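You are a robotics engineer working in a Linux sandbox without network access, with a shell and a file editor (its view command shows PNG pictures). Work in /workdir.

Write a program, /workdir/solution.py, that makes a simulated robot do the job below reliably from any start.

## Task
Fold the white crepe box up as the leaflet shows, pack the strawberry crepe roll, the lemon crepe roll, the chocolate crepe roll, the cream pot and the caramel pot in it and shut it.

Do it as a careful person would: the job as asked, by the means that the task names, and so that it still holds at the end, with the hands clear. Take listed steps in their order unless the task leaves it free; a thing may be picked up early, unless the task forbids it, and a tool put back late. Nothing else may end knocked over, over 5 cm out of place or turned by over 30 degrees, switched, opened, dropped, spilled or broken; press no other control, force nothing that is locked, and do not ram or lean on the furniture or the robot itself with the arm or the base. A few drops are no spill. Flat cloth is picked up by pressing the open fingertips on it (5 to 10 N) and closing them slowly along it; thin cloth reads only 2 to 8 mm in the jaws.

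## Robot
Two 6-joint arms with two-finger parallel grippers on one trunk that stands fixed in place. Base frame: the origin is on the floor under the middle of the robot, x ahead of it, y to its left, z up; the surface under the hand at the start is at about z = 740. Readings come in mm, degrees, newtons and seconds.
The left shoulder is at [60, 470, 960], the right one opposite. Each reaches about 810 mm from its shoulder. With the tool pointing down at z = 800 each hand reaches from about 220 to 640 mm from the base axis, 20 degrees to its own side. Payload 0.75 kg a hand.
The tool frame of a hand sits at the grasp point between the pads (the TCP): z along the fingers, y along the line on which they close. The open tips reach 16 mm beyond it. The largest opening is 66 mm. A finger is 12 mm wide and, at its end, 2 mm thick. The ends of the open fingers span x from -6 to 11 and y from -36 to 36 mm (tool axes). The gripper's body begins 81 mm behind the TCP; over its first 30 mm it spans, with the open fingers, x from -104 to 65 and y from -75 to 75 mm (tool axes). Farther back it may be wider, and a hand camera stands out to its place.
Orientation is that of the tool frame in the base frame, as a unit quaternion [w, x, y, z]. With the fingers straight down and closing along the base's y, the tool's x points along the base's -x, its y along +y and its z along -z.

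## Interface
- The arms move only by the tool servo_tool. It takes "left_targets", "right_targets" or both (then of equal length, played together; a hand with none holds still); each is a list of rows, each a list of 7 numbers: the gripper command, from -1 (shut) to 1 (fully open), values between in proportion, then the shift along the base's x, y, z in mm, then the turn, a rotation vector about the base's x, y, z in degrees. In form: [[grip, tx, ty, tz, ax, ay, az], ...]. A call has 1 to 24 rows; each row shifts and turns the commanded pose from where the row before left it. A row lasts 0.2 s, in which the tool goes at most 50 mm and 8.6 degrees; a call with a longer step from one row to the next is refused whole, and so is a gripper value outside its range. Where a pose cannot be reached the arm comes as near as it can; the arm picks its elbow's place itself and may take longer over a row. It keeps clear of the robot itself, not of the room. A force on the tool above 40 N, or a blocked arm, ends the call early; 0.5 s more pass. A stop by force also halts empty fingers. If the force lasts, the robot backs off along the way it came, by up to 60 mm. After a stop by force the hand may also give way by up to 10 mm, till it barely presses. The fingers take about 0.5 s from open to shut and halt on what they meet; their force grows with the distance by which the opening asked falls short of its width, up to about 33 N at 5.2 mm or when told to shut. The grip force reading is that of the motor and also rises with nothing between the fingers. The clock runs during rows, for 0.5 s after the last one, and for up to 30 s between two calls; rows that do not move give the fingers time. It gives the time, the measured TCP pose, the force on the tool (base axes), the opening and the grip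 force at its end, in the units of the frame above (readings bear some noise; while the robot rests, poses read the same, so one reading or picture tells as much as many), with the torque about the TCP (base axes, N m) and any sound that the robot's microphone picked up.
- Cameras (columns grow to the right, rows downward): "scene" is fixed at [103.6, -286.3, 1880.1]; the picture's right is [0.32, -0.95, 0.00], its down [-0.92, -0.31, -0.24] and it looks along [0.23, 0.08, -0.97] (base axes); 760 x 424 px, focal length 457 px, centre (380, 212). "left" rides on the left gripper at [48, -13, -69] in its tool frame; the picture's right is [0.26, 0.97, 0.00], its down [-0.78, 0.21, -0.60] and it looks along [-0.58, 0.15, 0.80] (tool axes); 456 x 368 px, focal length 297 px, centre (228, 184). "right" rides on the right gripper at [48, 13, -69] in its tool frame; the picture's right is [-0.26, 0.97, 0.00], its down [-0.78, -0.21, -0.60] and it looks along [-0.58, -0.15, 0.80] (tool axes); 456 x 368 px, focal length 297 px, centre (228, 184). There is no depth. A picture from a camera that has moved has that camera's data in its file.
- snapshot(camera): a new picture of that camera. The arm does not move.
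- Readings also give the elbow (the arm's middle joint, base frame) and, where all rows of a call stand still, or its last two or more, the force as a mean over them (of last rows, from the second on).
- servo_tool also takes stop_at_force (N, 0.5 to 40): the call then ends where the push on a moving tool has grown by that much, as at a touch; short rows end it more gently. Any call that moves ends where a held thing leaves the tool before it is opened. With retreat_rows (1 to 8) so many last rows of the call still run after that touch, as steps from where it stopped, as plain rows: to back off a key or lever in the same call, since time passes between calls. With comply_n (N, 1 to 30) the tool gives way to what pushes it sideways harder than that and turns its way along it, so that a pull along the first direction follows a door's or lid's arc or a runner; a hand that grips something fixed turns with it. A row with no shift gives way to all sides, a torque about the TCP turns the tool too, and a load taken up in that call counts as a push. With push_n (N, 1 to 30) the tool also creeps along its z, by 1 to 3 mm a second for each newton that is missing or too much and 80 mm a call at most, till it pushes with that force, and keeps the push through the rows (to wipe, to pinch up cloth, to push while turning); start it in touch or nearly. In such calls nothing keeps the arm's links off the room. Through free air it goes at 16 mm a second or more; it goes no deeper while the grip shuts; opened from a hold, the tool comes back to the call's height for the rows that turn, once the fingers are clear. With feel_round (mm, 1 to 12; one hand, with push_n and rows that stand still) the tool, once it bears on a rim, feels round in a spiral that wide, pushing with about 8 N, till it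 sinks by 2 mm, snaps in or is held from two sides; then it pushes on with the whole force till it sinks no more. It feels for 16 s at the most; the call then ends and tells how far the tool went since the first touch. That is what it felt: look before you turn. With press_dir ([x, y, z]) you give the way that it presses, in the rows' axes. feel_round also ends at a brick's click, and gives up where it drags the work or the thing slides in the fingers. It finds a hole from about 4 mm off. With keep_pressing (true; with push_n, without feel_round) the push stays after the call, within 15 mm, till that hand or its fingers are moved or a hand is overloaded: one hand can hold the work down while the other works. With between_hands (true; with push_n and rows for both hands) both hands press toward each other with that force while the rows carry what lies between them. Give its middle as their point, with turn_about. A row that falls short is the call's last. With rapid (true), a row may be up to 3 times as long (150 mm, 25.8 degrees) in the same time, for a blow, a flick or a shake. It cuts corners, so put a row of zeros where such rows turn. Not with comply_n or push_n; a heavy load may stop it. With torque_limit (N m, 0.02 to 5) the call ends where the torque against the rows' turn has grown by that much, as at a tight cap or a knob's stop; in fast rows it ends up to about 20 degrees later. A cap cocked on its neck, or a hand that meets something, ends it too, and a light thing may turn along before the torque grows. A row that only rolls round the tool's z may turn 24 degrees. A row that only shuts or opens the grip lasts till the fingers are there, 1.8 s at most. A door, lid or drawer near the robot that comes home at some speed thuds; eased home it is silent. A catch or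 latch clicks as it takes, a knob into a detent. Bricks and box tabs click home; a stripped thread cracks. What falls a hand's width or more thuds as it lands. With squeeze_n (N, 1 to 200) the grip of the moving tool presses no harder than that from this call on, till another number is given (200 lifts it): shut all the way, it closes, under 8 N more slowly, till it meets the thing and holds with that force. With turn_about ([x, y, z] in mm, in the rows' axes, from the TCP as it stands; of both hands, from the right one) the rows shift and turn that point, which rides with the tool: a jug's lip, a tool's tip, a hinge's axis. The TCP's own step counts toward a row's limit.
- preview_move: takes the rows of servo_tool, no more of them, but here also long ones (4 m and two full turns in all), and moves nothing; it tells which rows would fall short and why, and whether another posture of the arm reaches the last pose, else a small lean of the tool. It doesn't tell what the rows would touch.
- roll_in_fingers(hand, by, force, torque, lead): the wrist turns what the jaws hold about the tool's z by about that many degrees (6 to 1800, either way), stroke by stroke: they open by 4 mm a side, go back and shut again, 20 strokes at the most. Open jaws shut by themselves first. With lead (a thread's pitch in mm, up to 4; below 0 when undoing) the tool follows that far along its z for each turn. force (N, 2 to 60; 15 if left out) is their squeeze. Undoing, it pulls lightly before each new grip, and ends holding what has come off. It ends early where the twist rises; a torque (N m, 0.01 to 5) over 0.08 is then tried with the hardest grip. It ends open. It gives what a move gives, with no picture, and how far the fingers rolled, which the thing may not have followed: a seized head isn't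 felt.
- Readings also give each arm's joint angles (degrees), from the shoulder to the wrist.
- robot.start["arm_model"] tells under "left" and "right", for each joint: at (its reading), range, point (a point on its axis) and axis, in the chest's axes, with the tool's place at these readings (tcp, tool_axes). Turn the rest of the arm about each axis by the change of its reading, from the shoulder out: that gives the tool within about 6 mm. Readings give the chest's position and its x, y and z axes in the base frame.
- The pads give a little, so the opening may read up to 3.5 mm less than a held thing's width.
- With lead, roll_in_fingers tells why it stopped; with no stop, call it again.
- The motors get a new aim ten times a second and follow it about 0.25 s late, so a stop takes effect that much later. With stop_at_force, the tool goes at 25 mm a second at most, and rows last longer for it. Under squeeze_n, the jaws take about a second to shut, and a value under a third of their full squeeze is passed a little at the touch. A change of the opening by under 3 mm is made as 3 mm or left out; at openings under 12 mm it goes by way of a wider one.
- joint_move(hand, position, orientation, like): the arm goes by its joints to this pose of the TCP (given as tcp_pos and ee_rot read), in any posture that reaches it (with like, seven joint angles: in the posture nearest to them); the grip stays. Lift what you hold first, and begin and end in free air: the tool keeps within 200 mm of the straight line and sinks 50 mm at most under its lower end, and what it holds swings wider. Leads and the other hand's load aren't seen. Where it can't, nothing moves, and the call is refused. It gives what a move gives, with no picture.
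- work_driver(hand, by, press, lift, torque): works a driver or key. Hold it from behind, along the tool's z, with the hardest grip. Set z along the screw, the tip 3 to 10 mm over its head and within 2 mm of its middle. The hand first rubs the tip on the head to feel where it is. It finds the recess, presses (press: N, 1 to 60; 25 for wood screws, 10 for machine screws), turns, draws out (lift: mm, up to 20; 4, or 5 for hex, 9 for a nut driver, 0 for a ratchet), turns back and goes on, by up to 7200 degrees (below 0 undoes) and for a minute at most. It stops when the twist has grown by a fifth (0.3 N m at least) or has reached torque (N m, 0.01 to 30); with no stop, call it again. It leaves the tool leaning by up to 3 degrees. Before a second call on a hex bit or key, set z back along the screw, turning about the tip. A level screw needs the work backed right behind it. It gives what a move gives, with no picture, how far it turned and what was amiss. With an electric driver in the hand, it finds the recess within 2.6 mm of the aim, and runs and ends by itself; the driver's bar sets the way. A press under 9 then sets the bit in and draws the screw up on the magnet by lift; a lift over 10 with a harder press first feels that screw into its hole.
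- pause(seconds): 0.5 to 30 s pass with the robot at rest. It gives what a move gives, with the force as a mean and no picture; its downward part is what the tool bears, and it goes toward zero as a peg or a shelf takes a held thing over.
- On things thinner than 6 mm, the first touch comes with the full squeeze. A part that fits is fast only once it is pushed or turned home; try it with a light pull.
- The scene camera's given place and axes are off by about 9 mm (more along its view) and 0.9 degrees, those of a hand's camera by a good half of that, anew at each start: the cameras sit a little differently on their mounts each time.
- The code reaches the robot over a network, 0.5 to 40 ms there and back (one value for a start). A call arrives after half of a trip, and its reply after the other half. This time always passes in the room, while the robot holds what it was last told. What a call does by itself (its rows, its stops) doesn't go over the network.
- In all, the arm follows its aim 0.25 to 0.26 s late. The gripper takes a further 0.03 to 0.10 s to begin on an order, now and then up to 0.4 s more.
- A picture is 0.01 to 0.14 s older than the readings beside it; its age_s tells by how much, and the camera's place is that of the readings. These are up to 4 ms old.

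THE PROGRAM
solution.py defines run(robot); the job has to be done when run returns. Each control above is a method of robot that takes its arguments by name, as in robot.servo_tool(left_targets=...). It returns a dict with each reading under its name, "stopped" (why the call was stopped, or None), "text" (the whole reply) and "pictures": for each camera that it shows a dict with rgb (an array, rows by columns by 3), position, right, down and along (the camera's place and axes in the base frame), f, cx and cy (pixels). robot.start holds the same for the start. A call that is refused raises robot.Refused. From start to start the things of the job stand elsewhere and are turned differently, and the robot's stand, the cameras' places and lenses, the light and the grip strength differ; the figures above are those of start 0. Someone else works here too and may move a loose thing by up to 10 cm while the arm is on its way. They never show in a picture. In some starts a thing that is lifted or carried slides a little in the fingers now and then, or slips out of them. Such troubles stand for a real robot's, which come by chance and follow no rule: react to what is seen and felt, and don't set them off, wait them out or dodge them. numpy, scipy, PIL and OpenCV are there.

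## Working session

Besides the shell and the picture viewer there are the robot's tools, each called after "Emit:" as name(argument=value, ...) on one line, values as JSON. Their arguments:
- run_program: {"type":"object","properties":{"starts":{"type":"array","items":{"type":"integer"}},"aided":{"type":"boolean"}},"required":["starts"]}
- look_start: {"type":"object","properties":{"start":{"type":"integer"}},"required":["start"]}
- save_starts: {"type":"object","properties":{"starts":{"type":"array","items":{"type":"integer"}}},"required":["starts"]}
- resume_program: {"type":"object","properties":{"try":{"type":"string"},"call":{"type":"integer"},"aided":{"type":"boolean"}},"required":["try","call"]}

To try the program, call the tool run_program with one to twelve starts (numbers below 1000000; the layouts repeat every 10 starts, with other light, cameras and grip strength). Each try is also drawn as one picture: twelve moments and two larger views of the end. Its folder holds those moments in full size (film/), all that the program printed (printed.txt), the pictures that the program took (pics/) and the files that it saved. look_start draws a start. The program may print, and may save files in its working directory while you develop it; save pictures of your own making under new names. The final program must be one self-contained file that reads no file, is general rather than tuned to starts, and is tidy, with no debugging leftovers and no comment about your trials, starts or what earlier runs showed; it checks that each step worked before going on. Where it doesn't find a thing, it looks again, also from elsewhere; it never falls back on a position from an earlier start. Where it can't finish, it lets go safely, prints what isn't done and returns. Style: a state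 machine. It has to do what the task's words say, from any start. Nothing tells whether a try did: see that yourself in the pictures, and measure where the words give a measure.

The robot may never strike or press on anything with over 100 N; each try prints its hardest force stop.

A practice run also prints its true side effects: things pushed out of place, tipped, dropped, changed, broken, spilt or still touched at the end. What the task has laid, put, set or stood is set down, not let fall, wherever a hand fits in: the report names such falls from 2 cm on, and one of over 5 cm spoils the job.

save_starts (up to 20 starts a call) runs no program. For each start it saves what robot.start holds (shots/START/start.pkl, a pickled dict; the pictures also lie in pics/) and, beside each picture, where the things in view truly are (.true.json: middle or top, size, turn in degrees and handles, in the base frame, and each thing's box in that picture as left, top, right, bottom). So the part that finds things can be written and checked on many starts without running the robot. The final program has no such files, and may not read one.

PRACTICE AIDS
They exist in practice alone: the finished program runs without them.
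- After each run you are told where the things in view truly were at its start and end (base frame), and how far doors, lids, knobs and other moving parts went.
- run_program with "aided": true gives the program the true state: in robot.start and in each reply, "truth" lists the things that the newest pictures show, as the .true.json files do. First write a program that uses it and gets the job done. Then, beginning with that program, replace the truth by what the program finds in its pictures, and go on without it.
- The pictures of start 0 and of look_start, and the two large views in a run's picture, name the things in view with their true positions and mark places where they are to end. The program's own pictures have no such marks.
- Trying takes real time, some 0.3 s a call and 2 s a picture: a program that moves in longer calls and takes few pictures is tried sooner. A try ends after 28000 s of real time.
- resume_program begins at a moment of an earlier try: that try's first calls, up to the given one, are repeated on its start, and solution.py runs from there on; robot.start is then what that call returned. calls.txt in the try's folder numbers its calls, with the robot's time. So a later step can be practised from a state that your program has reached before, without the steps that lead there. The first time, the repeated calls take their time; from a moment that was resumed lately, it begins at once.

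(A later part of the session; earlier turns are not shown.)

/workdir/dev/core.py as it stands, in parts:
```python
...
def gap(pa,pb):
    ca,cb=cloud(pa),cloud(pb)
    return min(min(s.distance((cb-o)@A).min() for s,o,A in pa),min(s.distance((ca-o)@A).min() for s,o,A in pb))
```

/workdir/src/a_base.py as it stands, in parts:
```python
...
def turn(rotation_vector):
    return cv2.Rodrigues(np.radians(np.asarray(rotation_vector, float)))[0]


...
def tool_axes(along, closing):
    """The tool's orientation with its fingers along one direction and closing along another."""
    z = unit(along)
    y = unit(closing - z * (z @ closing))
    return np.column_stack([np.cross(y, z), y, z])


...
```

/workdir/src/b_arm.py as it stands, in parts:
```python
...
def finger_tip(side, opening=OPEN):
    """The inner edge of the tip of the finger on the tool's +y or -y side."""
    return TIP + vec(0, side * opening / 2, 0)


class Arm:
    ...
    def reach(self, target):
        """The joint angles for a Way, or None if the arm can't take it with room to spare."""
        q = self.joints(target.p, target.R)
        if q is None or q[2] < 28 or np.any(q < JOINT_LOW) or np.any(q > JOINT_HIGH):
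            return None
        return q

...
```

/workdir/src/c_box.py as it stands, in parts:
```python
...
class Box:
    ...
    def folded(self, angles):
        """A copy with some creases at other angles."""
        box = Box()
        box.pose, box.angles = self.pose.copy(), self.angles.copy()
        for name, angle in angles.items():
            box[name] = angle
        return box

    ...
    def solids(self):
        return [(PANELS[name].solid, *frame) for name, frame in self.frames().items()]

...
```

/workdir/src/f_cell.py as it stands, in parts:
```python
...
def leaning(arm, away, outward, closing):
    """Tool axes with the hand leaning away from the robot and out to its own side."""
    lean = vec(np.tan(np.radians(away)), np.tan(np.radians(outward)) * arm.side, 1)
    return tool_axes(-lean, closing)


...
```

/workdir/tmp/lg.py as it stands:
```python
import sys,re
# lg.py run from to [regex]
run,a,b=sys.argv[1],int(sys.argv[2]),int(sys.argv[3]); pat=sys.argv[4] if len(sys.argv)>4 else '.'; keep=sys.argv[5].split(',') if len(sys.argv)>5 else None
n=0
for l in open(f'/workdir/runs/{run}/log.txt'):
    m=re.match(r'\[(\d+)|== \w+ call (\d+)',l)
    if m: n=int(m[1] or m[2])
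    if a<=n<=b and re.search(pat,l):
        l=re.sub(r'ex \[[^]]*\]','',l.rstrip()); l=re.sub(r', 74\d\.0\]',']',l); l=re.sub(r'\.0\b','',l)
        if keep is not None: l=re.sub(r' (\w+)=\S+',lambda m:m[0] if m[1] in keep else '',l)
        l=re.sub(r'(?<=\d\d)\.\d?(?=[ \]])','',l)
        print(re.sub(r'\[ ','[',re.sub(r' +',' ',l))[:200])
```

View /workdir/tmp/m1.png

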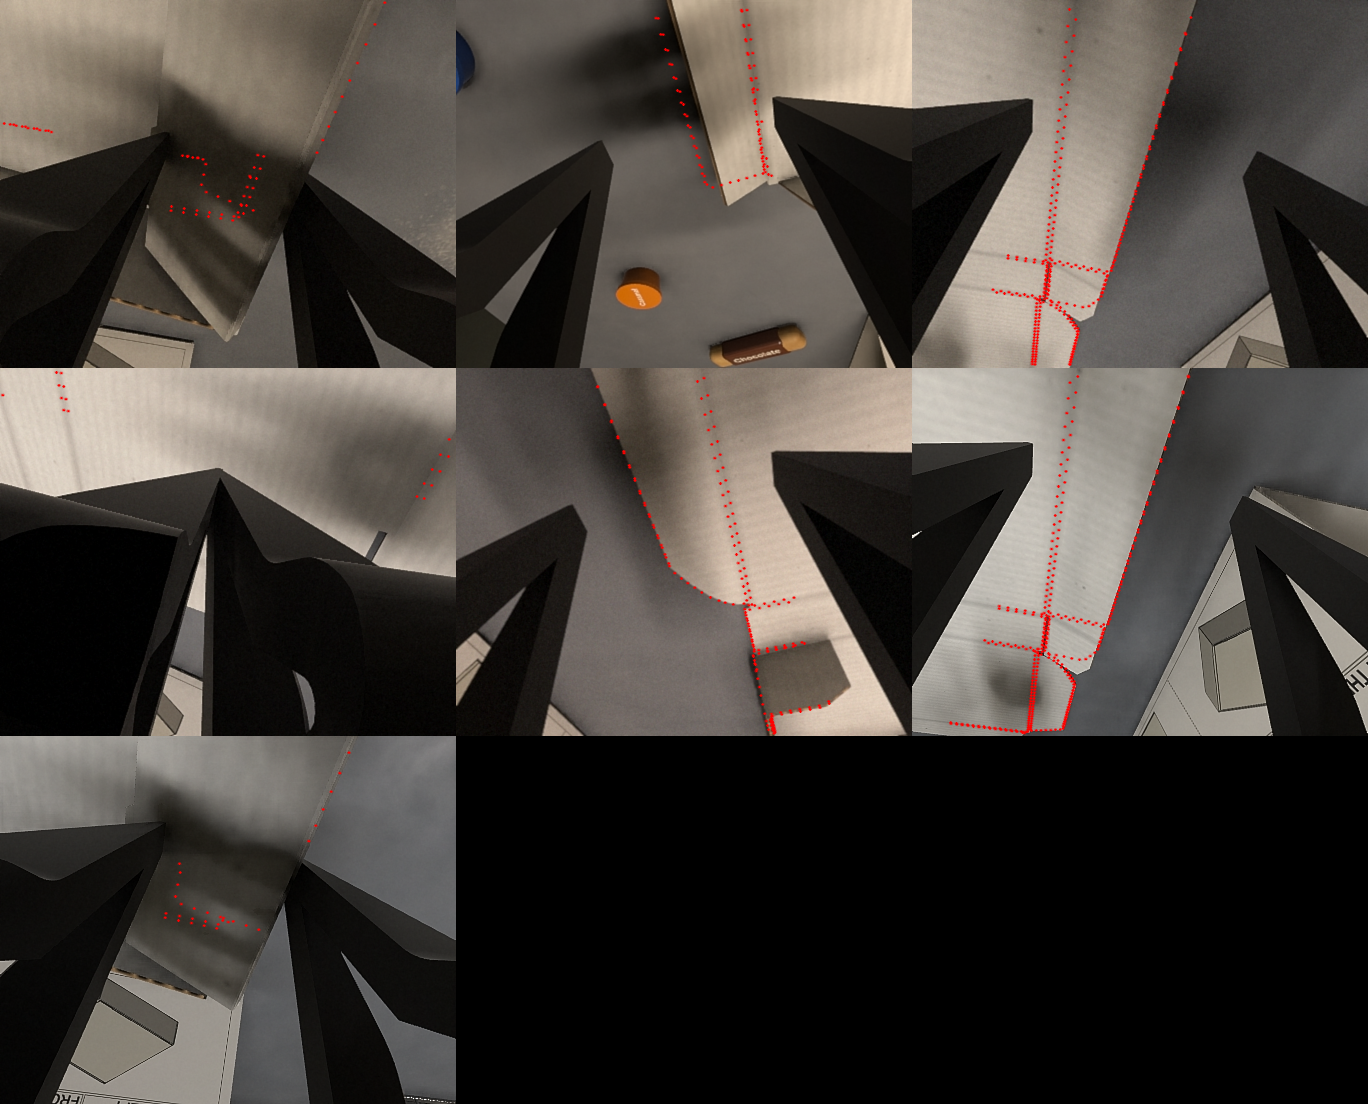

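```bash
cd /workdir; cat dev/exp_slip.py | head -40; for s in 0 3 5; do python3 tmp/lg.py 101_start$s 90 200 'landed|squeezed|rolled|look|!!' sF | head -24 | cut -c1-150; echo; done
```

```text
from harness import *
def trial(j,arm,name,along,L,S,drop,inset,leans,wait=0,press=18,look=True):
    r=j.robot; gap=L+inset; tilt=atan2(drop,gap)
    def at(lean, opening=gap, height=-1.0, grip=None, push=None):
        flat = j.box.hinge(name, 0)
        foot = flat.origin + flat.axis * along - flat.out * inset + flat.up * (CARD / 2 + height)
        axes = turn(flat.axis * (lean - tilt)) @ tool_axes(-flat.up, flat.out * flip)
        return way(foot, axes, finger_tip(-flip, opening), grip, push)
    ok=[]
    for flip in (1,-1):
        q=[arm.reach(at(0)),arm.reach(at(40))]
        if all(x is not None for x in q): ok.append((abs(q[0][5]),flip))
    flip=min(ok)[1]; W=min(66,gap+5)
    r.swing({arm:at(0,W,70,W)}); j.look(arm,shift=5)
    r.move({arm: at(0, W, 9)}, speed=15); r.settle(arm); push=-press*EZ
    r.move({arm: at(0, W, push=push)}, speed=3)
    def st(tag): print('   ',tag,'F',arm.force,'op-gap %.1f'%(arm.opening-gap),'tips z',arm.place(finger_tip(-flip,arm.opening))[2].round(1),arm.place(finger_tip(flip,arm.opening))[2].round(1),'th',true(j,name))
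    print(sname(name),flip,(S,drop,inset,press)); st('landed')
    r.move({arm: at(0, grip=0, push=push)}, hold=10, squeeze_n=S); held=arm.opening; st('firm')
    try:
      for lean in leans:
        r.move({arm:at(lean,held,push=push)},squeeze_n=S,spin=3); th=true(j,name)
        print('  %d:%.1f(%.1f,%.1f,H%.0f)'%(lean,th,740+L*sin(th)-arm.place(finger_tip(flip,arm.opening))[2],arm.opening-gap,arm.force@j.box.hinge(name,0).out),end='')
        if th<lean-8: break
      else:
        for _ in range(wait):
            r.wait(20); r.move({arm:at(lean,held,push=push)},squeeze_n=S); th=true(j,name)
            print('  w:%.1f(%.1f,%.1f)'%(th,740+L*sin(th)-arm.place(finger_tip(flip,arm.opening))[2],arm.opening-gap),end='')
    except Trouble: pass
    print(); r.move({arm:at(lean,arm.opening,4)},hold=1); r.move({arm:at(lean,66,5,66)},hold=1,squeeze_n=200); r.move({arm:at(0,66,80,66)}); j.box[name]=true(j,name); print('   SET',j.box[name])
[92] landed 742 741 l at [505 210 742] err [0.4 0.5 0.7] F [9.3 -4.8 30] op 65 sF=0.1
[93] squeezed 743 741 l at [502 210 742] err [-0.1 0.4 0.2] F [3. -0.7 15] op 60 sF=0.4
[95] squeezed 743 741 l at [504 210 742] err [1.8 0.7 0.5] F [11 -4.8 15] op 53 sF=0.6
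[96] rolled 12 l at [503 210 748] err [-0.6 0.9 0.4] F [9.8 -5.2 16] op 52 sF=13.9
[97] rolled 24 l at [500 211 752] err [-1.6 1.2 -0.6] F [6.8 -3.2 17] op 48 sF=0
[98] rolled 50 l at [492 210 760] err [-2.4 0.3 -2.2] F [4.7 -1.1 23 ] op 47 sF=0
[103 t151] look l106:1.00 box [367 139 -0.3] [370, 134] 179 sF=2/0
[111] landed 742 741 l at [493 211 742 ] err [-0.2 1.1 0.7] F [-0.5 1.9 25] op 65 sF=0.1
[112] squeezed 743 741 l at [491 211 742] err [0.2 0.9 0.5] F [8.2 -3.5 16 ] op 61 sF=0.3
[114] squeezed 743 741 l at [493 212 742] err [2. 1.9 0.5] F [12 -5.1 15] op 51 sF=0.5
[118 t168] look l104:1.00 box [359 137 0.4] [363, 133] -180 sF=3/1
[126] landed 742 741 l at [486 211 741] err [0.4 1.5 0.6] F [-5.6 4.5 26] op 66 sF=0.9
[127] squeezed 743 741 l at [483 211 742] err [0.7 1.2 0.4] F [6.7 -1.5 20 ] op 61 sF=1.5
[129] squeezed 743 741 l at [486 211 742] err [2.2 1.5 0.9] F [12 -5.8 17] op 53 sF=1
[130] rolled 12 l at [485 211 748] err [-0.2 1.5 0.5] F [8.5 -4. 21] op 52 sF=13.7
[131] rolled 24 l at [484 211 753] err [0.5 1.2 0.3] F [7.1 -4. 21] op 50 sF=25.1
[132] rolled 50 l at [476 210 762] err [-0.6 0.3 -0.1] F [2.7 2.3 27] op 50 sF=51
!! 133 ['stopped in row 4 (left hand): the held thing left the tool; the commanded pose is now the measured one']
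[137 t193] look l112:0.99 box [359 138 0.4] [363, 132] -180 sF=22/21
[142] landed 743 745 l at [481 211 744] err [-0.9 0.4 0.6] F [-9.2 5.7 26] op 66 sF=20.8
[143] squeezed 742 745 l at [480 211 744 ] err [0.1 0.4 -0.1] F [6.4 -1.6 19] op 55 sF=22.2
[144] rolled 12 l at [479 211 749] err [0.4 0.6 0.2] F [10 -6.8 18] op 51 sF=35.6
[145] rolled 24 l at [476 211 755 ] err [-0.1 0.5 0.2] F [9.4 -5.8 18] op 50 sF=48.8
[146] rolled 50 l at [467 211 762] err [-0.3 0.1 -0.3] F [4.1 -1.6 26] op 48 sF=23.6

[91 t141] look s477:1.00 box [448 92 5.9] [446, 94] -174
[93 t148] look l0:0.00 box [448 92 5.9] [446, 94] -174
[104 t161] look l43:1.00 r51:1.00 box [371 134 3. ] [369, 137] -177
[106 t164] look l99:1.00 box [371 133 2.9] [369, 137] -177
[114] landed 743 741 l at [492 213 742] err [-1.8 1. 0.8] F [-2.1 1.5 26] op 65 sF=0.1
[115] squeezed 743 741 l at [491 212 742] err [-1. 1. 0.1] F [10 -4.7 15] op 63 sF=0.7
[117] squeezed 743 741 l at [492 213 742] err [1.3 1.8 0.8] F [12 -5.4 15] op 53 sF=0.7
[118] rolled 12 l at [490 213 747] err [-1.4 1.9 -0.7] F [8.2 -3.5 16] op 47 sF=0
[122 t184] look l100:1.00 box [365 131 4.2] [363, 134] -176 sF=2/0
[130] landed 743 741 l at [485 215 742] err [-1. 2.7 1.1] F [1.6 0. 26] op 65 sF=0
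[131] squeezed 743 741 l at [483 215 742] err [-0.8 2.6 0.2] F [8.2 -3. 14] op 62 sF=0.7
[133] squeezed 743 741 l at [483 216 742] err [0.4 3.9 0.3] F [11 -4.5 14] op 53 sF=0.4
[134] rolled 12 l at [481 216 747] err [-1.9 4.5 -0.5] F [8.7 -4.6 15] op 50 sF=12.1
[135] rolled 24 l at [479 217 751] err [-2.7 4.8 -1.6] F [6.2 -3.1 16] op 47 sF=0
[136] rolled 50 l at [472 216 761] err [-2.2 5.2 -1.8] F [-0.9 0.7 27] op 48 sF=0.1
[141 t209] look l103:1.00 box [357 131 4.9] [356, 134] -175 sF=1/0
[143 t214] look s477:1.00 box [358 132 4.7] [356, 134] -175 sF=1/0
[145 t222] look l0:0.00 box [358 132 4.7] [356, 134] -175 sF=1/0
[155 t231] look l43:1.00 r49:1.00 box [366 137 2.3] [364, 140] -178
[157 t235] look l103:1.00 box [366 137 2.1] [364, 140] -178
[165] landed 743 741 l at [490 214 742] err [0.1 1.1 1. ] F [1. -0.2 32] op 65 sF=0.1
[166] squeezed 743 741 l at [488 214 742] err [0.2 1.4 0.1] F [10 -4.8 17] op 61 sF=0.6
[168] squeezed 743 741 l at [490 215 742] err [1.9 1.7 0.6] F [8.1 -1.9 15] op 55 sF=0.6
[169] rolled 12 l at [489 215 748] err [-0.5 1.7 0.1] F [10 -4.6 17] op 54 sF=13.6

[92 t158] look l26:0.99 box [396 12 -20] [403, 8] 158
[101 t170] look l43:1.00 r69:0.99 box [375 140 -2.4] [380, 136] 177
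[103 t173] look l103:1.00 box [375 140 -2.4] [380, 136] 177
[111] landed 741 739 l at [504 207 740] err [0.1 1.1 -0.6] F [0.4 0.6 27] op 65 sF=0.2
[112] squeezed 741 740 l at [502 207 740] err [0.9 1. 0.2] F [9.5 -4.1 17] op 62 sF=0.8
[114] squeezed 742 739 l at [505 208 740] err [2.2 1.4 0.8] F [12 -6.1 17] op 52 sF=0.8
[115] rolled 12 l at [504 208 747 ] err [-0.3 1.8 0.7] F [10 -4.4 17] op 52 sF=13.6
[116] rolled 24 l at [502 208 752] err [-0.1 2.1 0.5] F [3.4 -1.8 22] op 52 sF=25.3
[117] rolled 50 l at [493 208 759] err [-2.9 1.5 -2. ] F [-5.5 2.9 32] op 46 sF=6.2
[122 t197] look l105:1.00 box [367 140 -2.6] [372, 136] 176 sF=9/6
[127] landed 741 742 l at [496 205 741] err [0.2 -0.8 -0.5] F [0. 1. 27] op 65 sF=6.2
[128] squeezed 742 743 l at [495 205 742] err [1.1 -1.2 0.7] F [12 -6.4 16] op 61 sF=7
[129] rolled 12 l at [493 205 748] err [-0.7 -1. 0.5] F [8.8 -4.9 16] op 60 sF=20.6
[130] rolled 24 l at [491 205 754] err [-0.2 -0.7 0.7] F [10 -5.7 15] op 58 sF=34.3
[131] rolled 50 l at [482 206 762] err [-0.3 -0.8 -1.3] F [5.2 -2.6 22] op 50 sF=23
[136 t215] look l106:0.97 box [363 140 -2. ] [368, 136] 177 sF=24/22
[141] landed 741 744 l at [490 210 743 ] err [1.1 2.2 -0.6] F [-8.4 4.5 25] op 65 sF=22.4
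[142] squeezed 742 744 l at [488 209 743] err [1.2 2.1 0.4] F [0.7 0.8 16] op 52 sF=24.2
[143] rolled 12 l at [487 210 748] err [-0.1 2.2 0.5] F [5.8 -2.3 20] op 51 sF=37
[144] rolled 24 l at [484 210 753] err [-0.2 2.4 0.8] F [3.2 -1.4 21] op 49 sF=50.7
[145] rolled 50 l at [477 209 759 ] err [0.3 1.8 -2.1] F [1.7 0.4 26] op 41 sF=30.6
[150 t236] look l107:0.98 box [359 140 -1.8] [364, 137] 177 sF=24/22
[155] landed 741 744 l at [484 209 743] err [-0.4 0.9 -0.5] F [1.5 0.1 26] op 64 sF=22.5
[156] squeezed 742 744 l at [482 209 743] err [-0.2 1.3 0.4] F [10 -4.1 14] op 51 sF=24.8
```

```bash
cd /workdir; cat > tmp/s1.py <<'E'
import sys; sys.path.insert(0,'/workdir/dev')
from harness import *
L,R=Arm('left'),Arm('right')
box=Box(368,0,0).folded({'front':90,'rim':58,'inner':121,**{(n,s):86 for n in('side','front ear','back ear') for s in(NEAR,FAR)}})
def ps(box,skip): return [p for n,p in zip(NAMES,box.solids()) if n not in skip]
for lane in (45,60):
  lw=way(box.at(lane,108.1,18),tool_axes(-EZ,EY),finger_tip(1,10),10); lp=L.solids(L.reach(lw),10)
  for x in (-40,-55):
    for flip in (1,-1):
      for lean in (45,52):
        for az in (0,20,35,50):
            n=vec(0,sin(72-lean),cos(72-lean))
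            A=turn(n*-az)@leaning(R,0,lean,EY*flip)
            w=way(box.at(x,101,60),A,TIP+vec(0,-flip*8.5,-20),0); q=R.reach(w)
            if q is None: continue
            rp=R.solids(q,0)
            print(lane,x,flip,lean,az,'z',A[:,2].round(2)*10,'gapL %.0f'%gap(lp,rp),'gapbox %.0f'%gap(rp,ps(box,('rim','inner','front'))),'q',q.round())
E
python3 tmp/s1.py | awk 'NR<=40'
```

```text
45 -40 1 45 0 z [ 0.   7.1 -7.1] gapL -26 gapbox 6 q [58. 49. 75. 56. 27. 14.]
45 -40 1 45 35 z [ 5.5  5.5 -6.3] gapL 8 gapbox 3 q [ 71.  48.  81. -82.  19. 168.]
45 -40 1 52 0 z [ 0.   7.9 -6.2] gapL -24 gapbox 7 q [ 57.  49.  79.  80.  26. -10.]
45 -40 1 52 35 z [ 5.5  6.3 -5.6] gapL 9 gapbox 1 q [  70.   47.   86. -112.   19. -159.]
45 -40 1 52 50 z [ 7.3  4.7 -5. ] gapL 11 gapbox 1 q [  75.   51.   79.  -94.   36. -168.]
45 -40 -1 45 0 z [ 0.   7.1 -7.1] gapL -14 gapbox 6 q [  59.   49.   76.   56.   26. -167.]
45 -40 -1 45 35 z [ 5.5  5.5 -6.3] gapL 3 gapbox 2 q [ 71.  48.  81. -81.  20. -12.]
45 -40 -1 45 50 z [ 7.3  4.  -5.5] gapL 11 gapbox 1 q [ 76.  53.  74. -81.  38.  -6.]
45 -40 -1 52 0 z [ 0.   7.9 -6.2] gapL -9 gapbox 7 q [ 58.  48.  80.  81.  25. 169.]
45 -40 -1 52 35 z [ 5.5  6.3 -5.6] gapL 6 gapbox -1 q [  71.   48.   85. -110.   19.   20.]
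45 -40 -1 52 50 z [ 7.3  4.7 -5. ] gapL 11 gapbox -1 q [ 75.  52.  78. -93.  36.  11.]
45 -55 1 45 0 z [ 0.   7.1 -7.1] gapL -26 gapbox 2 q [60. 48. 77. 58. 25. 13.]
45 -55 1 45 35 z [ 5.5  5.5 -6.3] gapL 22 gapbox 2 q [ 72.  47.  83. -83.  21. 171.]
45 -55 1 52 0 z [ 0.   7.9 -6.2] gapL -24 gapbox 2 q [ 59.  48.  82.  84.  24. -13.]
45 -55 1 52 35 z [ 5.5  6.3 -5.6] gapL 21 gapbox 0 q [  72.   47.   87. -111.   20. -158.]
45 -55 1 52 50 z [ 7.3  4.7 -5. ] gapL 20 gapbox 2 q [  77.   51.   81.  -94.   37. -167.]
45 -55 -1 45 0 z [ 0.   7.1 -7.1] gapL -14 gapbox 2 q [  60.   47.   78.   58.   24. -168.]
45 -55 -1 45 35 z [ 5.5  5.5 -6.3] gapL 11 gapbox 2 q [ 73.  47.  82. -83.  21.  -9.]
45 -55 -1 45 50 z [ 7.3  4.  -5.5] gapL 21 gapbox 1 q [ 77.  52.  76. -81.  39.  -4.]
45 -55 -1 52 0 z [ 0.   7.9 -6.2] gapL -9 gapbox 2 q [ 59.  47.  83.  85.  24. 166.]
45 -55 -1 52 35 z [ 5.5  6.3 -5.6] gapL 9 gapbox 2 q [  72.   47.   87. -110.   20.   21.]
45 -55 -1 52 50 z [ 7.3  4.7 -5. ] gapL 20 gapbox 2 q [ 77.  51.  80. -93.  37.  12.]
60 -40 1 45 0 z [ 0.   7.1 -7.1] gapL -26 gapbox 6 q [58. 49. 75. 56. 27. 14.]
60 -40 1 45 35 z [ 5.5  5.5 -6.3] gapL 22 gapbox 3 q [ 71.  48.  81. -82.  19. 168.]
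60 -40 1 52 0 z [ 0.   7.9 -6.2] gapL -24 gapbox 7 q [ 57.  49.  79.  80.  26. -10.]
60 -40 1 52 35 z [ 5.5  6.3 -5.6] gapL 21 gapbox 1 q [  70.   47.   86. -112.   19. -159.]
60 -40 1 52 50 z [ 7.3  4.7 -5. ] gapL 20 gapbox 1 q [  75.   51.   79.  -94.   36. -168.]
60 -40 -1 45 0 z [ 0.   7.1 -7.1] gapL -14 gapbox 6 q [  59.   49.   76.   56.   26. -167.]
60 -40 -1 45 35 z [ 5.5  5.5 -6.3] gapL 11 gapbox 2 q [ 71.  48.  81. -81.  20. -12.]
60 -40 -1 45 50 z [ 7.3  4.  -5.5] gapL 21 gapbox 1 q [ 76.  53.  74. -81.  38.  -6.]
60 -40 -1 52 0 z [ 0.   7.9 -6.2] gapL -9 gapbox 7 q [ 58.  48.  80.  81.  25. 169.]
60 -40 -1 52 35 z [ 5.5  6.3 -5.6] gapL 9 gapbox -1 q [  71.   48.   85. -110.   19.   20.]
60 -40 -1 52 50 z [ 7.3  4.7 -5. ] gapL 20 gapbox -1 q [ 75.  52.  78. -93.  36.  11.]
60 -55 1 45 0 z [ 0.   7.1 -7.1] gapL -13 gapbox 2 q [60. 48. 77. 58. 25. 13.]
60 -55 1 45 35 z [ 5.5  5.5 -6.3] gapL 32 gapbox 2 q [ 72.  47.  83. -83.  21. 171.]
60 -55 1 52 0 z [ 0.   7.9 -6.2] gapL -13 gapbox 2 q [ 59.  48.  82.  84.  24. -13.]
60 -55 1 52 35 z [ 5.5  6.3 -5.6] gapL 33 gapbox 0 q [  72.   47.   87. -111.   20. -158.]
60 -55 1 52 50 z [ 7.3  4.7 -5. ] gapL 32 gapbox 2 q [  77.   51.   81.  -94.   37. -167.]
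60 -55 -1 45 0 z [ 0.   7.1 -7.1] gapL -14 gapbox 2 q [  60.   47.   78.   58.   24. -168.]
60 -55 -1 45 35 z [ 5.5  5.5 -6.3] gapL 18 gapbox 2 q [ 73.  47.  82. -83.  21.  -9.]
```

```bash
cd /workdir; cat > tmp/s1.py <<'E'
import sys; sys.path.insert(0,'/workdir/dev')
from harness import *
L,R=Arm('left'),Arm('right')
box=Box(368,0,0).folded({'front':90,'rim':58,'inner':121,**{(n,s):86 for n in('side','front ear','back ear') for s in(NEAR,FAR)}})
def ps(box,skip): return [p for n,p in zip(NAMES,box.solids()) if n not in skip]
for lane,x,tilts in ((45,-55,(0,12,20,28)),(-45,55,(0,-12,-20,-28))):
 for tilt in tilts:
  lw=way(box.at(lane,108.1,18),leaning(L,tilt,0,EY),finger_tip(1,10),10); ql=L.reach(lw)
  if ql is None: print(lane,tilt,'no'); continue
  lp=L.solids(ql,10); s='%d %d q3=%.0f box %.0f:'%(lane,tilt,ql[2],gap(lp,ps(box,('rim','inner','front',('front ear',NEAR),('front ear',FAR)))))
  for flip in (1,-1):
    for lean in (45,52):
        w=way(box.at(x,101,60),leaning(R,0,lean,EY*flip),TIP+vec(0,-flip*8.5,-20),0); q=R.reach(w)
        s+=' f%d l%d: '%(flip,lean)+('-' if q is None else '%.0f(q3 %.0f q6 %.0f)'%(gap(lp,R.solids(q,0)),q[2],q[5]))
  print(s)
E
python3 tmp/s1.py
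```

```text
45 0 q3=76 box 15: f1 l45: -26(q3 77 q6 13) f1 l52: -24(q3 82 q6 -13) f-1 l45: -14(q3 78 q6 -168) f-1 l52: -9(q3 83 q6 166)
45 12 q3=64 box 13: f1 l45: -5(q3 77 q6 13) f1 l52: -5(q3 82 q6 -13) f-1 l45: -11(q3 78 q6 -168) f-1 l52: -10(q3 83 q6 166)
45 20 q3=54 box 12: f1 l45: 5(q3 77 q6 13) f1 l52: 6(q3 82 q6 -13) f-1 l45: -2(q3 78 q6 -168) f-1 l52: -2(q3 83 q6 166)
45 28 q3=41 box 9: f1 l45: 3(q3 77 q6 13) f1 l52: 9(q3 82 q6 -13) f-1 l45: 11(q3 78 q6 -168) f-1 l52: 10(q3 83 q6 166)
-45 0 q3=94 box 15: f1 l45: -21(q3 50 q6 23) f1 l52: -20(q3 56 q6 7) f-1 l45: -26(q3 52 q6 -158) f-1 l52: -
-45 -12 q3=101 box 13: f1 l45: -13(q3 50 q6 23) f1 l52: -8(q3 56 q6 7) f-1 l45: -19(q3 52 q6 -158) f-1 l52: -
-45 -20 q3=105 box 12: f1 l45: -9(q3 50 q6 23) f1 l52: 0(q3 56 q6 7) f-1 l45: -19(q3 52 q6 -158) f-1 l52: -
-45 -28 q3=108 box 9: f1 l45: 3(q3 50 q6 23) f1 l52: 7(q3 56 q6 7) f-1 l45: -19(q3 52 q6 -158) f-1 l52: -
```

```bash
cd /workdir; cat > solution.py <<'E'
import time
def run(robot):
    print(time.strftime('%X')); time.sleep(15); print(time.strftime('%X'))
E
```

```text
(no output)
```

Emit:
resume_program(try="101_start0", call=1, aided=true)

```text
start 0: the program ran to its end; ended at 4 s after 0 calls; force stops 0; side effects: none; picture: runs/102_start0/film.png
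truly, at the start (base frame, mm): white crepe box middle [397.0, 154.0, 741.0], turned 178.0 degrees; strawberry crepe roll middle [451.0, 466.0, 750.0], turned -32.0 degrees; white crepe box inside top [397.0, 152.0, 743.0], turned 178.0 degrees; lemon crepe roll middle [654.0, 356.0, 750.0], turned -144.0 degrees; chocolate crepe roll middle [624.0, -430.0, 750.0], turned -144.0 degrees; cream pot middle [348.0, -395.0, 750.0], turned -99.0 degrees; caramel pot middle [328.0, -513.0, 750.0], turned -80.0 degrees; white crepe box right lid wing middle [271.0, -107.0, 741.0], turned to 0.0 degrees (shut 90.0, open 0.0); white crepe box lid middle [389.0, -107.0, 741.0], turned to 0.0 degrees (shut 90.0, open 0.0); white crepe box lid flap middle [385.0, -231.0, 741.0], turned to 0.0 degrees (shut 90.0, open 0.0); white crepe box right side middle [269.0, 158.0, 741.0], turned to 0.0 degrees (shut 90.0, open 0.0); white crepe box right front ear middle [273.0, 290.0, 741.0], turned to -0.0 degrees (shut 90.0, open 0.0); white crepe box front wall middle [401.0, 287.0, 741.0], turned to -0.0 degrees (shut 90.0, open 0.0); white crepe box right back ear middle [265.0, 25.0, 741.0], turned to 0.0 degrees (shut 90.0, open 0.0); white crepe box back wall middle [393.0, 21.0, 741.0], turned to -0.0 degrees (shut 90.0, open 0.0); white crepe box left lid wing middle [507.0, -115.0, 741.0], turned to 0.0 degrees (shut 90.0, open 0.0)
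truly, at the end (base frame, mm): white crepe box middle [397.0, 154.0, 741.0], turned 178.0 degrees; strawberry crepe roll middle [451.0, 466.0, 750.0], turned -32.0 degrees; white crepe box inside top [397.0, 152.0, 743.0], turned 178.0 degrees; lemon crepe roll middle [654.0, 356.0, 750.0], turned -144.0 degrees; chocolate crepe roll middle [624.0, -430.0, 750.0], turned -144.0 degrees; cream pot middle [348.0, -395.0, 750.0], turned -99.0 degrees; caramel pot middle [328.0, -513.0, 750.0], turned -80.0 degrees; white crepe box inner wall middle [403.0, 346.0, 741.0], turned to 0.0 degrees (shut 90.0, open 0.0); white crepe box right front ear middle [273.0, 290.0, 741.0], turned to -0.0 degrees (shut 90.0, open 0.0); white crepe box wall top middle [402.0, 317.0, 741.0], turned to -0.0 degrees (shut 90.0, open 0.0); white crepe box front wall middle [401.0, 287.0, 741.0], turned to -0.0 degrees (shut 90.0, open 0.0)
truly, parts that move: white crepe box right lid wing turns from 90 (shut) to 0 (open) degrees: 0 at the start, 0 to 0 on the way, 0 at the end; white crepe box lid turns from 90 (shut) to 0 (open) degrees: 0 at the start, 0 to 0 on the way, 0 at the end; white crepe box lid flap turns from 90 (shut) to 0 (open) degrees: 0 at the start, 0 to 0 on the way, 0 at the end; white crepe box right side turns from 90 (shut) to 0 (open) degrees: 0 at the start, 0 to 0 on the way, 0 at the end; white crepe box right front ear turns from 90 (shut) to 0 (open) degrees: -0 at the start, -0 to -0 on the way, -0 at the end; white crepe box front wall turns from 90 (shut) to 0 (open) degrees: -0 at the start, -0 to -0 on the way, -0 at the end; white crepe box right back ear turns from 90 (shut) to 0 (open) degrees: 0 at the start, 0 to 0 on the way, 0 at the end; white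 crepe box back wall turns from 90 (shut) to 0 (open) degrees: -0 at the start, -0 to -0 on the way, -0 at the end
22:16:35
22:16:50
```

Emit:
resume_program(try="101_start1", call=1, aided=true)

```text
start 1: the program ran to its end; ended at 5 s after 0 calls; force stops 0; side effects: none; picture: runs/103_start1/film.png
truly, at the start (base frame, mm): white crepe box middle [487.0, -20.0, 741.0], turned -178.0 degrees; strawberry crepe roll middle [384.0, 328.0, 750.0], turned -49.0 degrees; white crepe box inside top [487.0, -22.0, 743.0], turned -178.0 degrees; lemon crepe roll middle [609.0, 349.0, 750.0], turned -95.0 degrees; chocolate crepe roll middle [735.0, -402.0, 750.0], turned 110.0 degrees; cream pot middle [339.0, -415.0, 750.0], turned -160.0 degrees; caramel pot middle [585.0, -493.0, 750.0], turned 176.0 degrees; white crepe box right lid wing middle [378.0, -289.0, 741.0], turned to 0.0 degrees (shut 90.0, open 0.0); white crepe box lid middle [496.0, -281.0, 741.0], turned to 0.0 degrees (shut 90.0, open 0.0); white crepe box right front ear middle [354.0, 108.0, 741.0], turned to -0.0 degrees (shut 90.0, open 0.0); white crepe box right back ear middle [363.0, -157.0, 741.0], turned to 0.0 degrees (shut 90.0, open 0.0); white crepe box lid flap middle [500.0, -405.0, 741.0], turned to 0.0 degrees (shut 90.0, open 0.0); white crepe box back wall middle [491.0, -153.0, 741.0], turned to -0.0 degrees (shut 90.0, open 0.0); white crepe box right side middle [358.0, -25.0, 741.0], turned to 0.0 degrees (shut 90.0, open 0.0); white crepe box left lid wing middle [614.0, -281.0, 741.0], turned to 0.0 degrees (shut 90.0, open 0.0); white crepe box front wall middle [482.0, 113.0, 741.0], turned to -0.0 degrees (shut 90.0, open 0.0)
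truly, at the end (base frame, mm): white crepe box middle [487.0, -20.0, 741.0], turned -178.0 degrees; strawberry crepe roll middle [384.0, 328.0, 750.0], turned -49.0 degrees; white crepe box inside top [487.0, -22.0, 743.0], turned -178.0 degrees; lemon crepe roll middle [609.0, 349.0, 750.0], turned -95.0 degrees; chocolate crepe roll middle [735.0, -402.0, 750.0], turned 110.0 degrees; cream pot middle [339.0, -415.0, 750.0], turned -160.0 degrees; caramel pot middle [585.0, -493.0, 750.0], turned 176.0 degrees; white crepe box lid flap middle [500.0, -405.0, 741.0], turned to 0.0 degrees (shut 90.0, open 0.0); white crepe box right lid wing middle [378.0, -289.0, 741.0], turned to 0.0 degrees (shut 90.0, open 0.0)
truly, parts that move: white crepe box right lid wing turns from 90 (shut) to 0 (open) degrees: 0 at the start, 0 to 0 on the way, 0 at the end; white crepe box lid turns from 90 (shut) to 0 (open) degrees: 0 at the start, 0 to 0 on the way, 0 at the end; white crepe box right front ear turns from 90 (shut) to 0 (open) degrees: -0 at the start, -0 to -0 on the way, -0 at the end; white crepe box right back ear turns from 90 (shut) to 0 (open) degrees: 0 at the start, 0 to 0 on the way, 0 at the end; white crepe box lid flap turns from 90 (shut) to 0 (open) degrees: 0 at the start, 0 to 0 on the way, 0 at the end; white crepe box back wall turns from 90 (shut) to 0 (open) degrees: -0 at the start, -0 to -0 on the way, -0 at the end; white crepe box right side turns from 90 (shut) to 0 (open) degrees: 0 at the start, 0 to 0 on the way, 0 at the end; white crepe box left lid wing turns from 90 (shut) to 0 (open) degrees: 0 at the start, 0 to 0 on the way, 0 at the end
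22:17:23
22:17:38
```

```bash
cd /workdir; grep -h -E '\] (over|round|held [0-9]|set down)' runs/101_start1/log.txt | sed -e 's/ex \[[^]]*\]//; s/F \[[^]]*\]//' | cut -c1-140 | tail -28; grep -h '\] over' runs/101_start[02358]/log.txt | cut -c1-40; grep -A2 TROUBLE runs/101_start1/log.txt | cut -c1-120 | tail -15; tail -2 runs/101_start1/log.txt | cut -c1-400
```

```text
[38] round strawberry crepe roll [383. 328. 752.] l at [383.5 328.9 745. ] err [ 0.5  0.9 -1. ]   op 55.9
[39] held 2.2 l at [381.8 328.4 743.7] err [-1.2  0.4 -2.3]   op 28.1
[42] over [8. 2. 0.] l at [418.3 441.  764.5] err [-1.7  1.  -1.5]   op 28.1
[47] set down l at [420.2 441.8 746.9] err [ 0.2  1.8 -0.6]   op 39.1
[56] round cream pot [ 344. -413.  752.] r at [ 344.1 -413.1  746.2] err [ 0.1 -0.1  0.2]   op 66.0
[57] held 4.2 r at [ 345.7 -411.4  746.6] err [1.7 1.6 0.6]   op 40.6
[60] over [0. 0. 0.] r at [ 361.5 -520.3  766.3] err [ 1.5 -0.3  0.3]   op 40.6
[65] set down r at [ 359.9 -520.1  747.9] err [-0.1 -0.1  0.4]   op 51.7
[76] round lemon crepe roll [608. 351. 752.] l at [608.7 352.  745.5] err [ 0.7  1.  -0.5]   op 55.3
[77] held 3.3 l at [608.4 352.3 745. ] err [ 0.4  1.3 -1. ]   op 28.1
[80] over [ 0. -4.  0.] l at [539.4 481.  776.3] err [-0.6  1.  -2.7]   op 28.2
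[85] set down l at [540.1 480.6 750.6] err [0.1 0.6 3.1]   op 39.3
[566] round strawberry crepe roll [421. 441. 752.] l at [420.6 440.2 745.9] err [-0.4 -0.8 -0.1]   op 55.9
[567] held 2.6 l at [420.6 438.6 745.1] err [-0.4 -2.4 -0.9]   op 28.1
[570] over [ 2. -6.  0.] l at [427.5 101.7 828.5] err [-1.7  0.7  1.1]   op 28.1
[588] round lemon crepe roll [539. 479. 752.] l at [538.9 479.4 746. ] err [-0.1  0.4  0. ]   op 55.6
[589] held 3.6 l at [538.6 479.1 743.7] err [-0.4  0.1 -2.3]   op 28.1
[593] over [2. 0. 0.] l at [384.7  74.5 827.6] err [-2.1 -0.5  0.1]   op 28.1
[598] set down l at [387.9  73.  752.2] err [ 1.  -2.   1.5]   op 38.9
[611] round chocolate crepe roll [ 739. -393.  752.] r at [ 742.1 -395.6  747.9] err [-0.5 -1.  -2.1]   op 55.6
[612] held 3.3 r at [ 741.4 -395.6  748.8] err [-1.1 -1.  -1.1]   op 29.9
[615] over [-2. -4.  0.] r at [ 498.  -483.4  781.1] err [-1.   0.4 -1.9]   op 29.6
[618] set down r at [ 500.9 -483.6  750.2] err [ 1.9  0.2 -1.3]   op 40.6
[630] round chocolate crepe roll [ 499. -481.  752.] r at [ 497.4 -481.7  745.1] err [-0.6  1.1 -1.2]   op 55.3
[631] held 3.8 r at [ 495.4 -482.5  745.1] err [-2.6  0.3 -1.3]   op 27.2
[635] over None r at [311.6  89.  828.3] err [-5.8  4.   0.5]   op 27.2
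[640] set down r at [324.   80.8 747.1] err [ 6.6 -4.1 -4. ]   op 38.4
[42] over [4. 0. 0.] r at [ 420.6 -500.5
[60] over [-2.  0.  0.] r at [ 540.3 -52
[43] over None r at [ 422.8 -521.1  765.
[63] over [-2.  6.  0.] r at [ 520.1 -52
[82] over None l at [501.5 437.6 780.1] 
[44] over [-2. -2.  0.] r at [ 402.4 -50
[59] over [ 6. 10.  0.] l at [379.8 478.
[81] over None r at [ 401.2 -601.2  773.
[42] over [0. 8. 0.] r at [ 521.  -505.2
[62] over [ 4. -2.  0.] l at [320.4 520.
[43] over [10.  0.  0.] r at [ 339.9 -50
[62] over [-2. -2.  0.] r at [ 341.2 -57
[80] over [ 2. -2.  0.] r at [ 458.8 -50
TROUBLE 574 play < move < carry < pack < packing
[574 t913]  box [379.9  75.    1.7] [396.0, 16.0, 741.0] -179.0  front=52/30 rim=34/28 inner=73/80 flap=77/77 sN=83/86 f
packing: what the fingers held has left them
--
TROUBLE 644 set_aside < pack < packing
[644 t1041]  box [379.1  62.5   2.5] [398.0, 15.0, 741.0] -179.0  front=52/37 rim=34/28 inner=73/73 flap=77/77 sN=83/73 
packing: there is no way to move the chocolate crepe roll aside
--
TROUBLE 650 set_aside < pack < packing
[650 t1049]  box [378.7  63.5   2.6] [398.0, 15.0, 741.0] -179.0  front=52/37 rim=34/28 inner=73/73 flap=77/77 sN=83/73 
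packing: there is no way to move the chocolate crepe roll aside
[655 t1055] END box [378.8  63.4   2.5] [398.0, 15.0, 741.0] -179.0  front=52/37 rim=34/28 inner=73/73 flap=77/77 sN=83/73 feN=83/66 beN=79/83 wN=95/92 sF=84/83 feF=84/78 beF=82/83 wF=99/98
ITEMS [('strawberry', [433.0, 63.0, 753.0], 0), ('lemon', [391.0, 70.0, 756.0], 2), ('chocolate', [325.0, 62.0, 753.0], 0), ('cream', [353.0, -526.0, 750.0], 0), ('caramel', [585.0, -493.0, 750.0], 0)]
```

```bash
cd /workdir; grep -h -B4 -A3 'TROUBLE' runs/101_start*/log.txt | grep -E 'TROUBLE|stopped|!!' | cut -c1-210 | head -30
```

```text
TROUBLE 435 front_wall
TROUBLE 499 front_wall
TROUBLE 577 front_wall
!! 574 ['stopped in row 5 (left hand): the held thing left the tool; the commanded pose is now the measured one']
TROUBLE 574 play < move < carry < pack < packing
TROUBLE 644 set_aside < pack < packing
TROUBLE 650 set_aside < pack < packing
!! 227 ['stopped in row 3 (right hand): the force on the tool passed its limit at 40 N (the readings are from after the stop); the commanded pose is now the measured one']
TROUBLE 227 play < move < pinch < raise_wall < near_side
near_side: the move was stopped: stopped in row 3 (right hand): the force on the tool passed its limit at 40 N (the readings are from after the stop); the commanded pose is now the measured one
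TROUBLE 365 move < fold_ears < ears
TROUBLE 380 move < fold_ears < ears
TROUBLE 387 swing < fold_ears < ears
TROUBLE 437 front_wall
!! 737 ['stopped in row 5 (right hand): the force on the tool passed its limit at 40 N (the readings are from after the stop); the commanded pose is now the measured one']
TROUBLE 737 play < move < pinch < lid_edges
lid_edges: the move was stopped: stopped in row 5 (right hand): the force on the tool passed its limit at 40 N (the readings are from after the stop); the commanded pose is now the measured one
!! 772 ['stopped in row 24 (right hand): the force on the tool passed its limit at 40 N (the readings are from after the stop); the commanded pose is now the measured on']
TROUBLE 772 play < move < hem < lid_edges
lid_edges: the move was stopped: stopped in row 24 (right hand): the force on the tool passed its limit at 40 N (the readings are from after the stop); the commanded pose is now the measured one
TROUBLE 78 pick < carry < set_aside < clear_way < make_room
TROUBLE 372 move < seat_tabs < front_wall
TROUBLE 398 move < seat_tabs < front_wall
TROUBLE 472 front_wall
TROUBLE 392 front_wall
TROUBLE 454 front_wall
TROUBLE 533 front_wall
```

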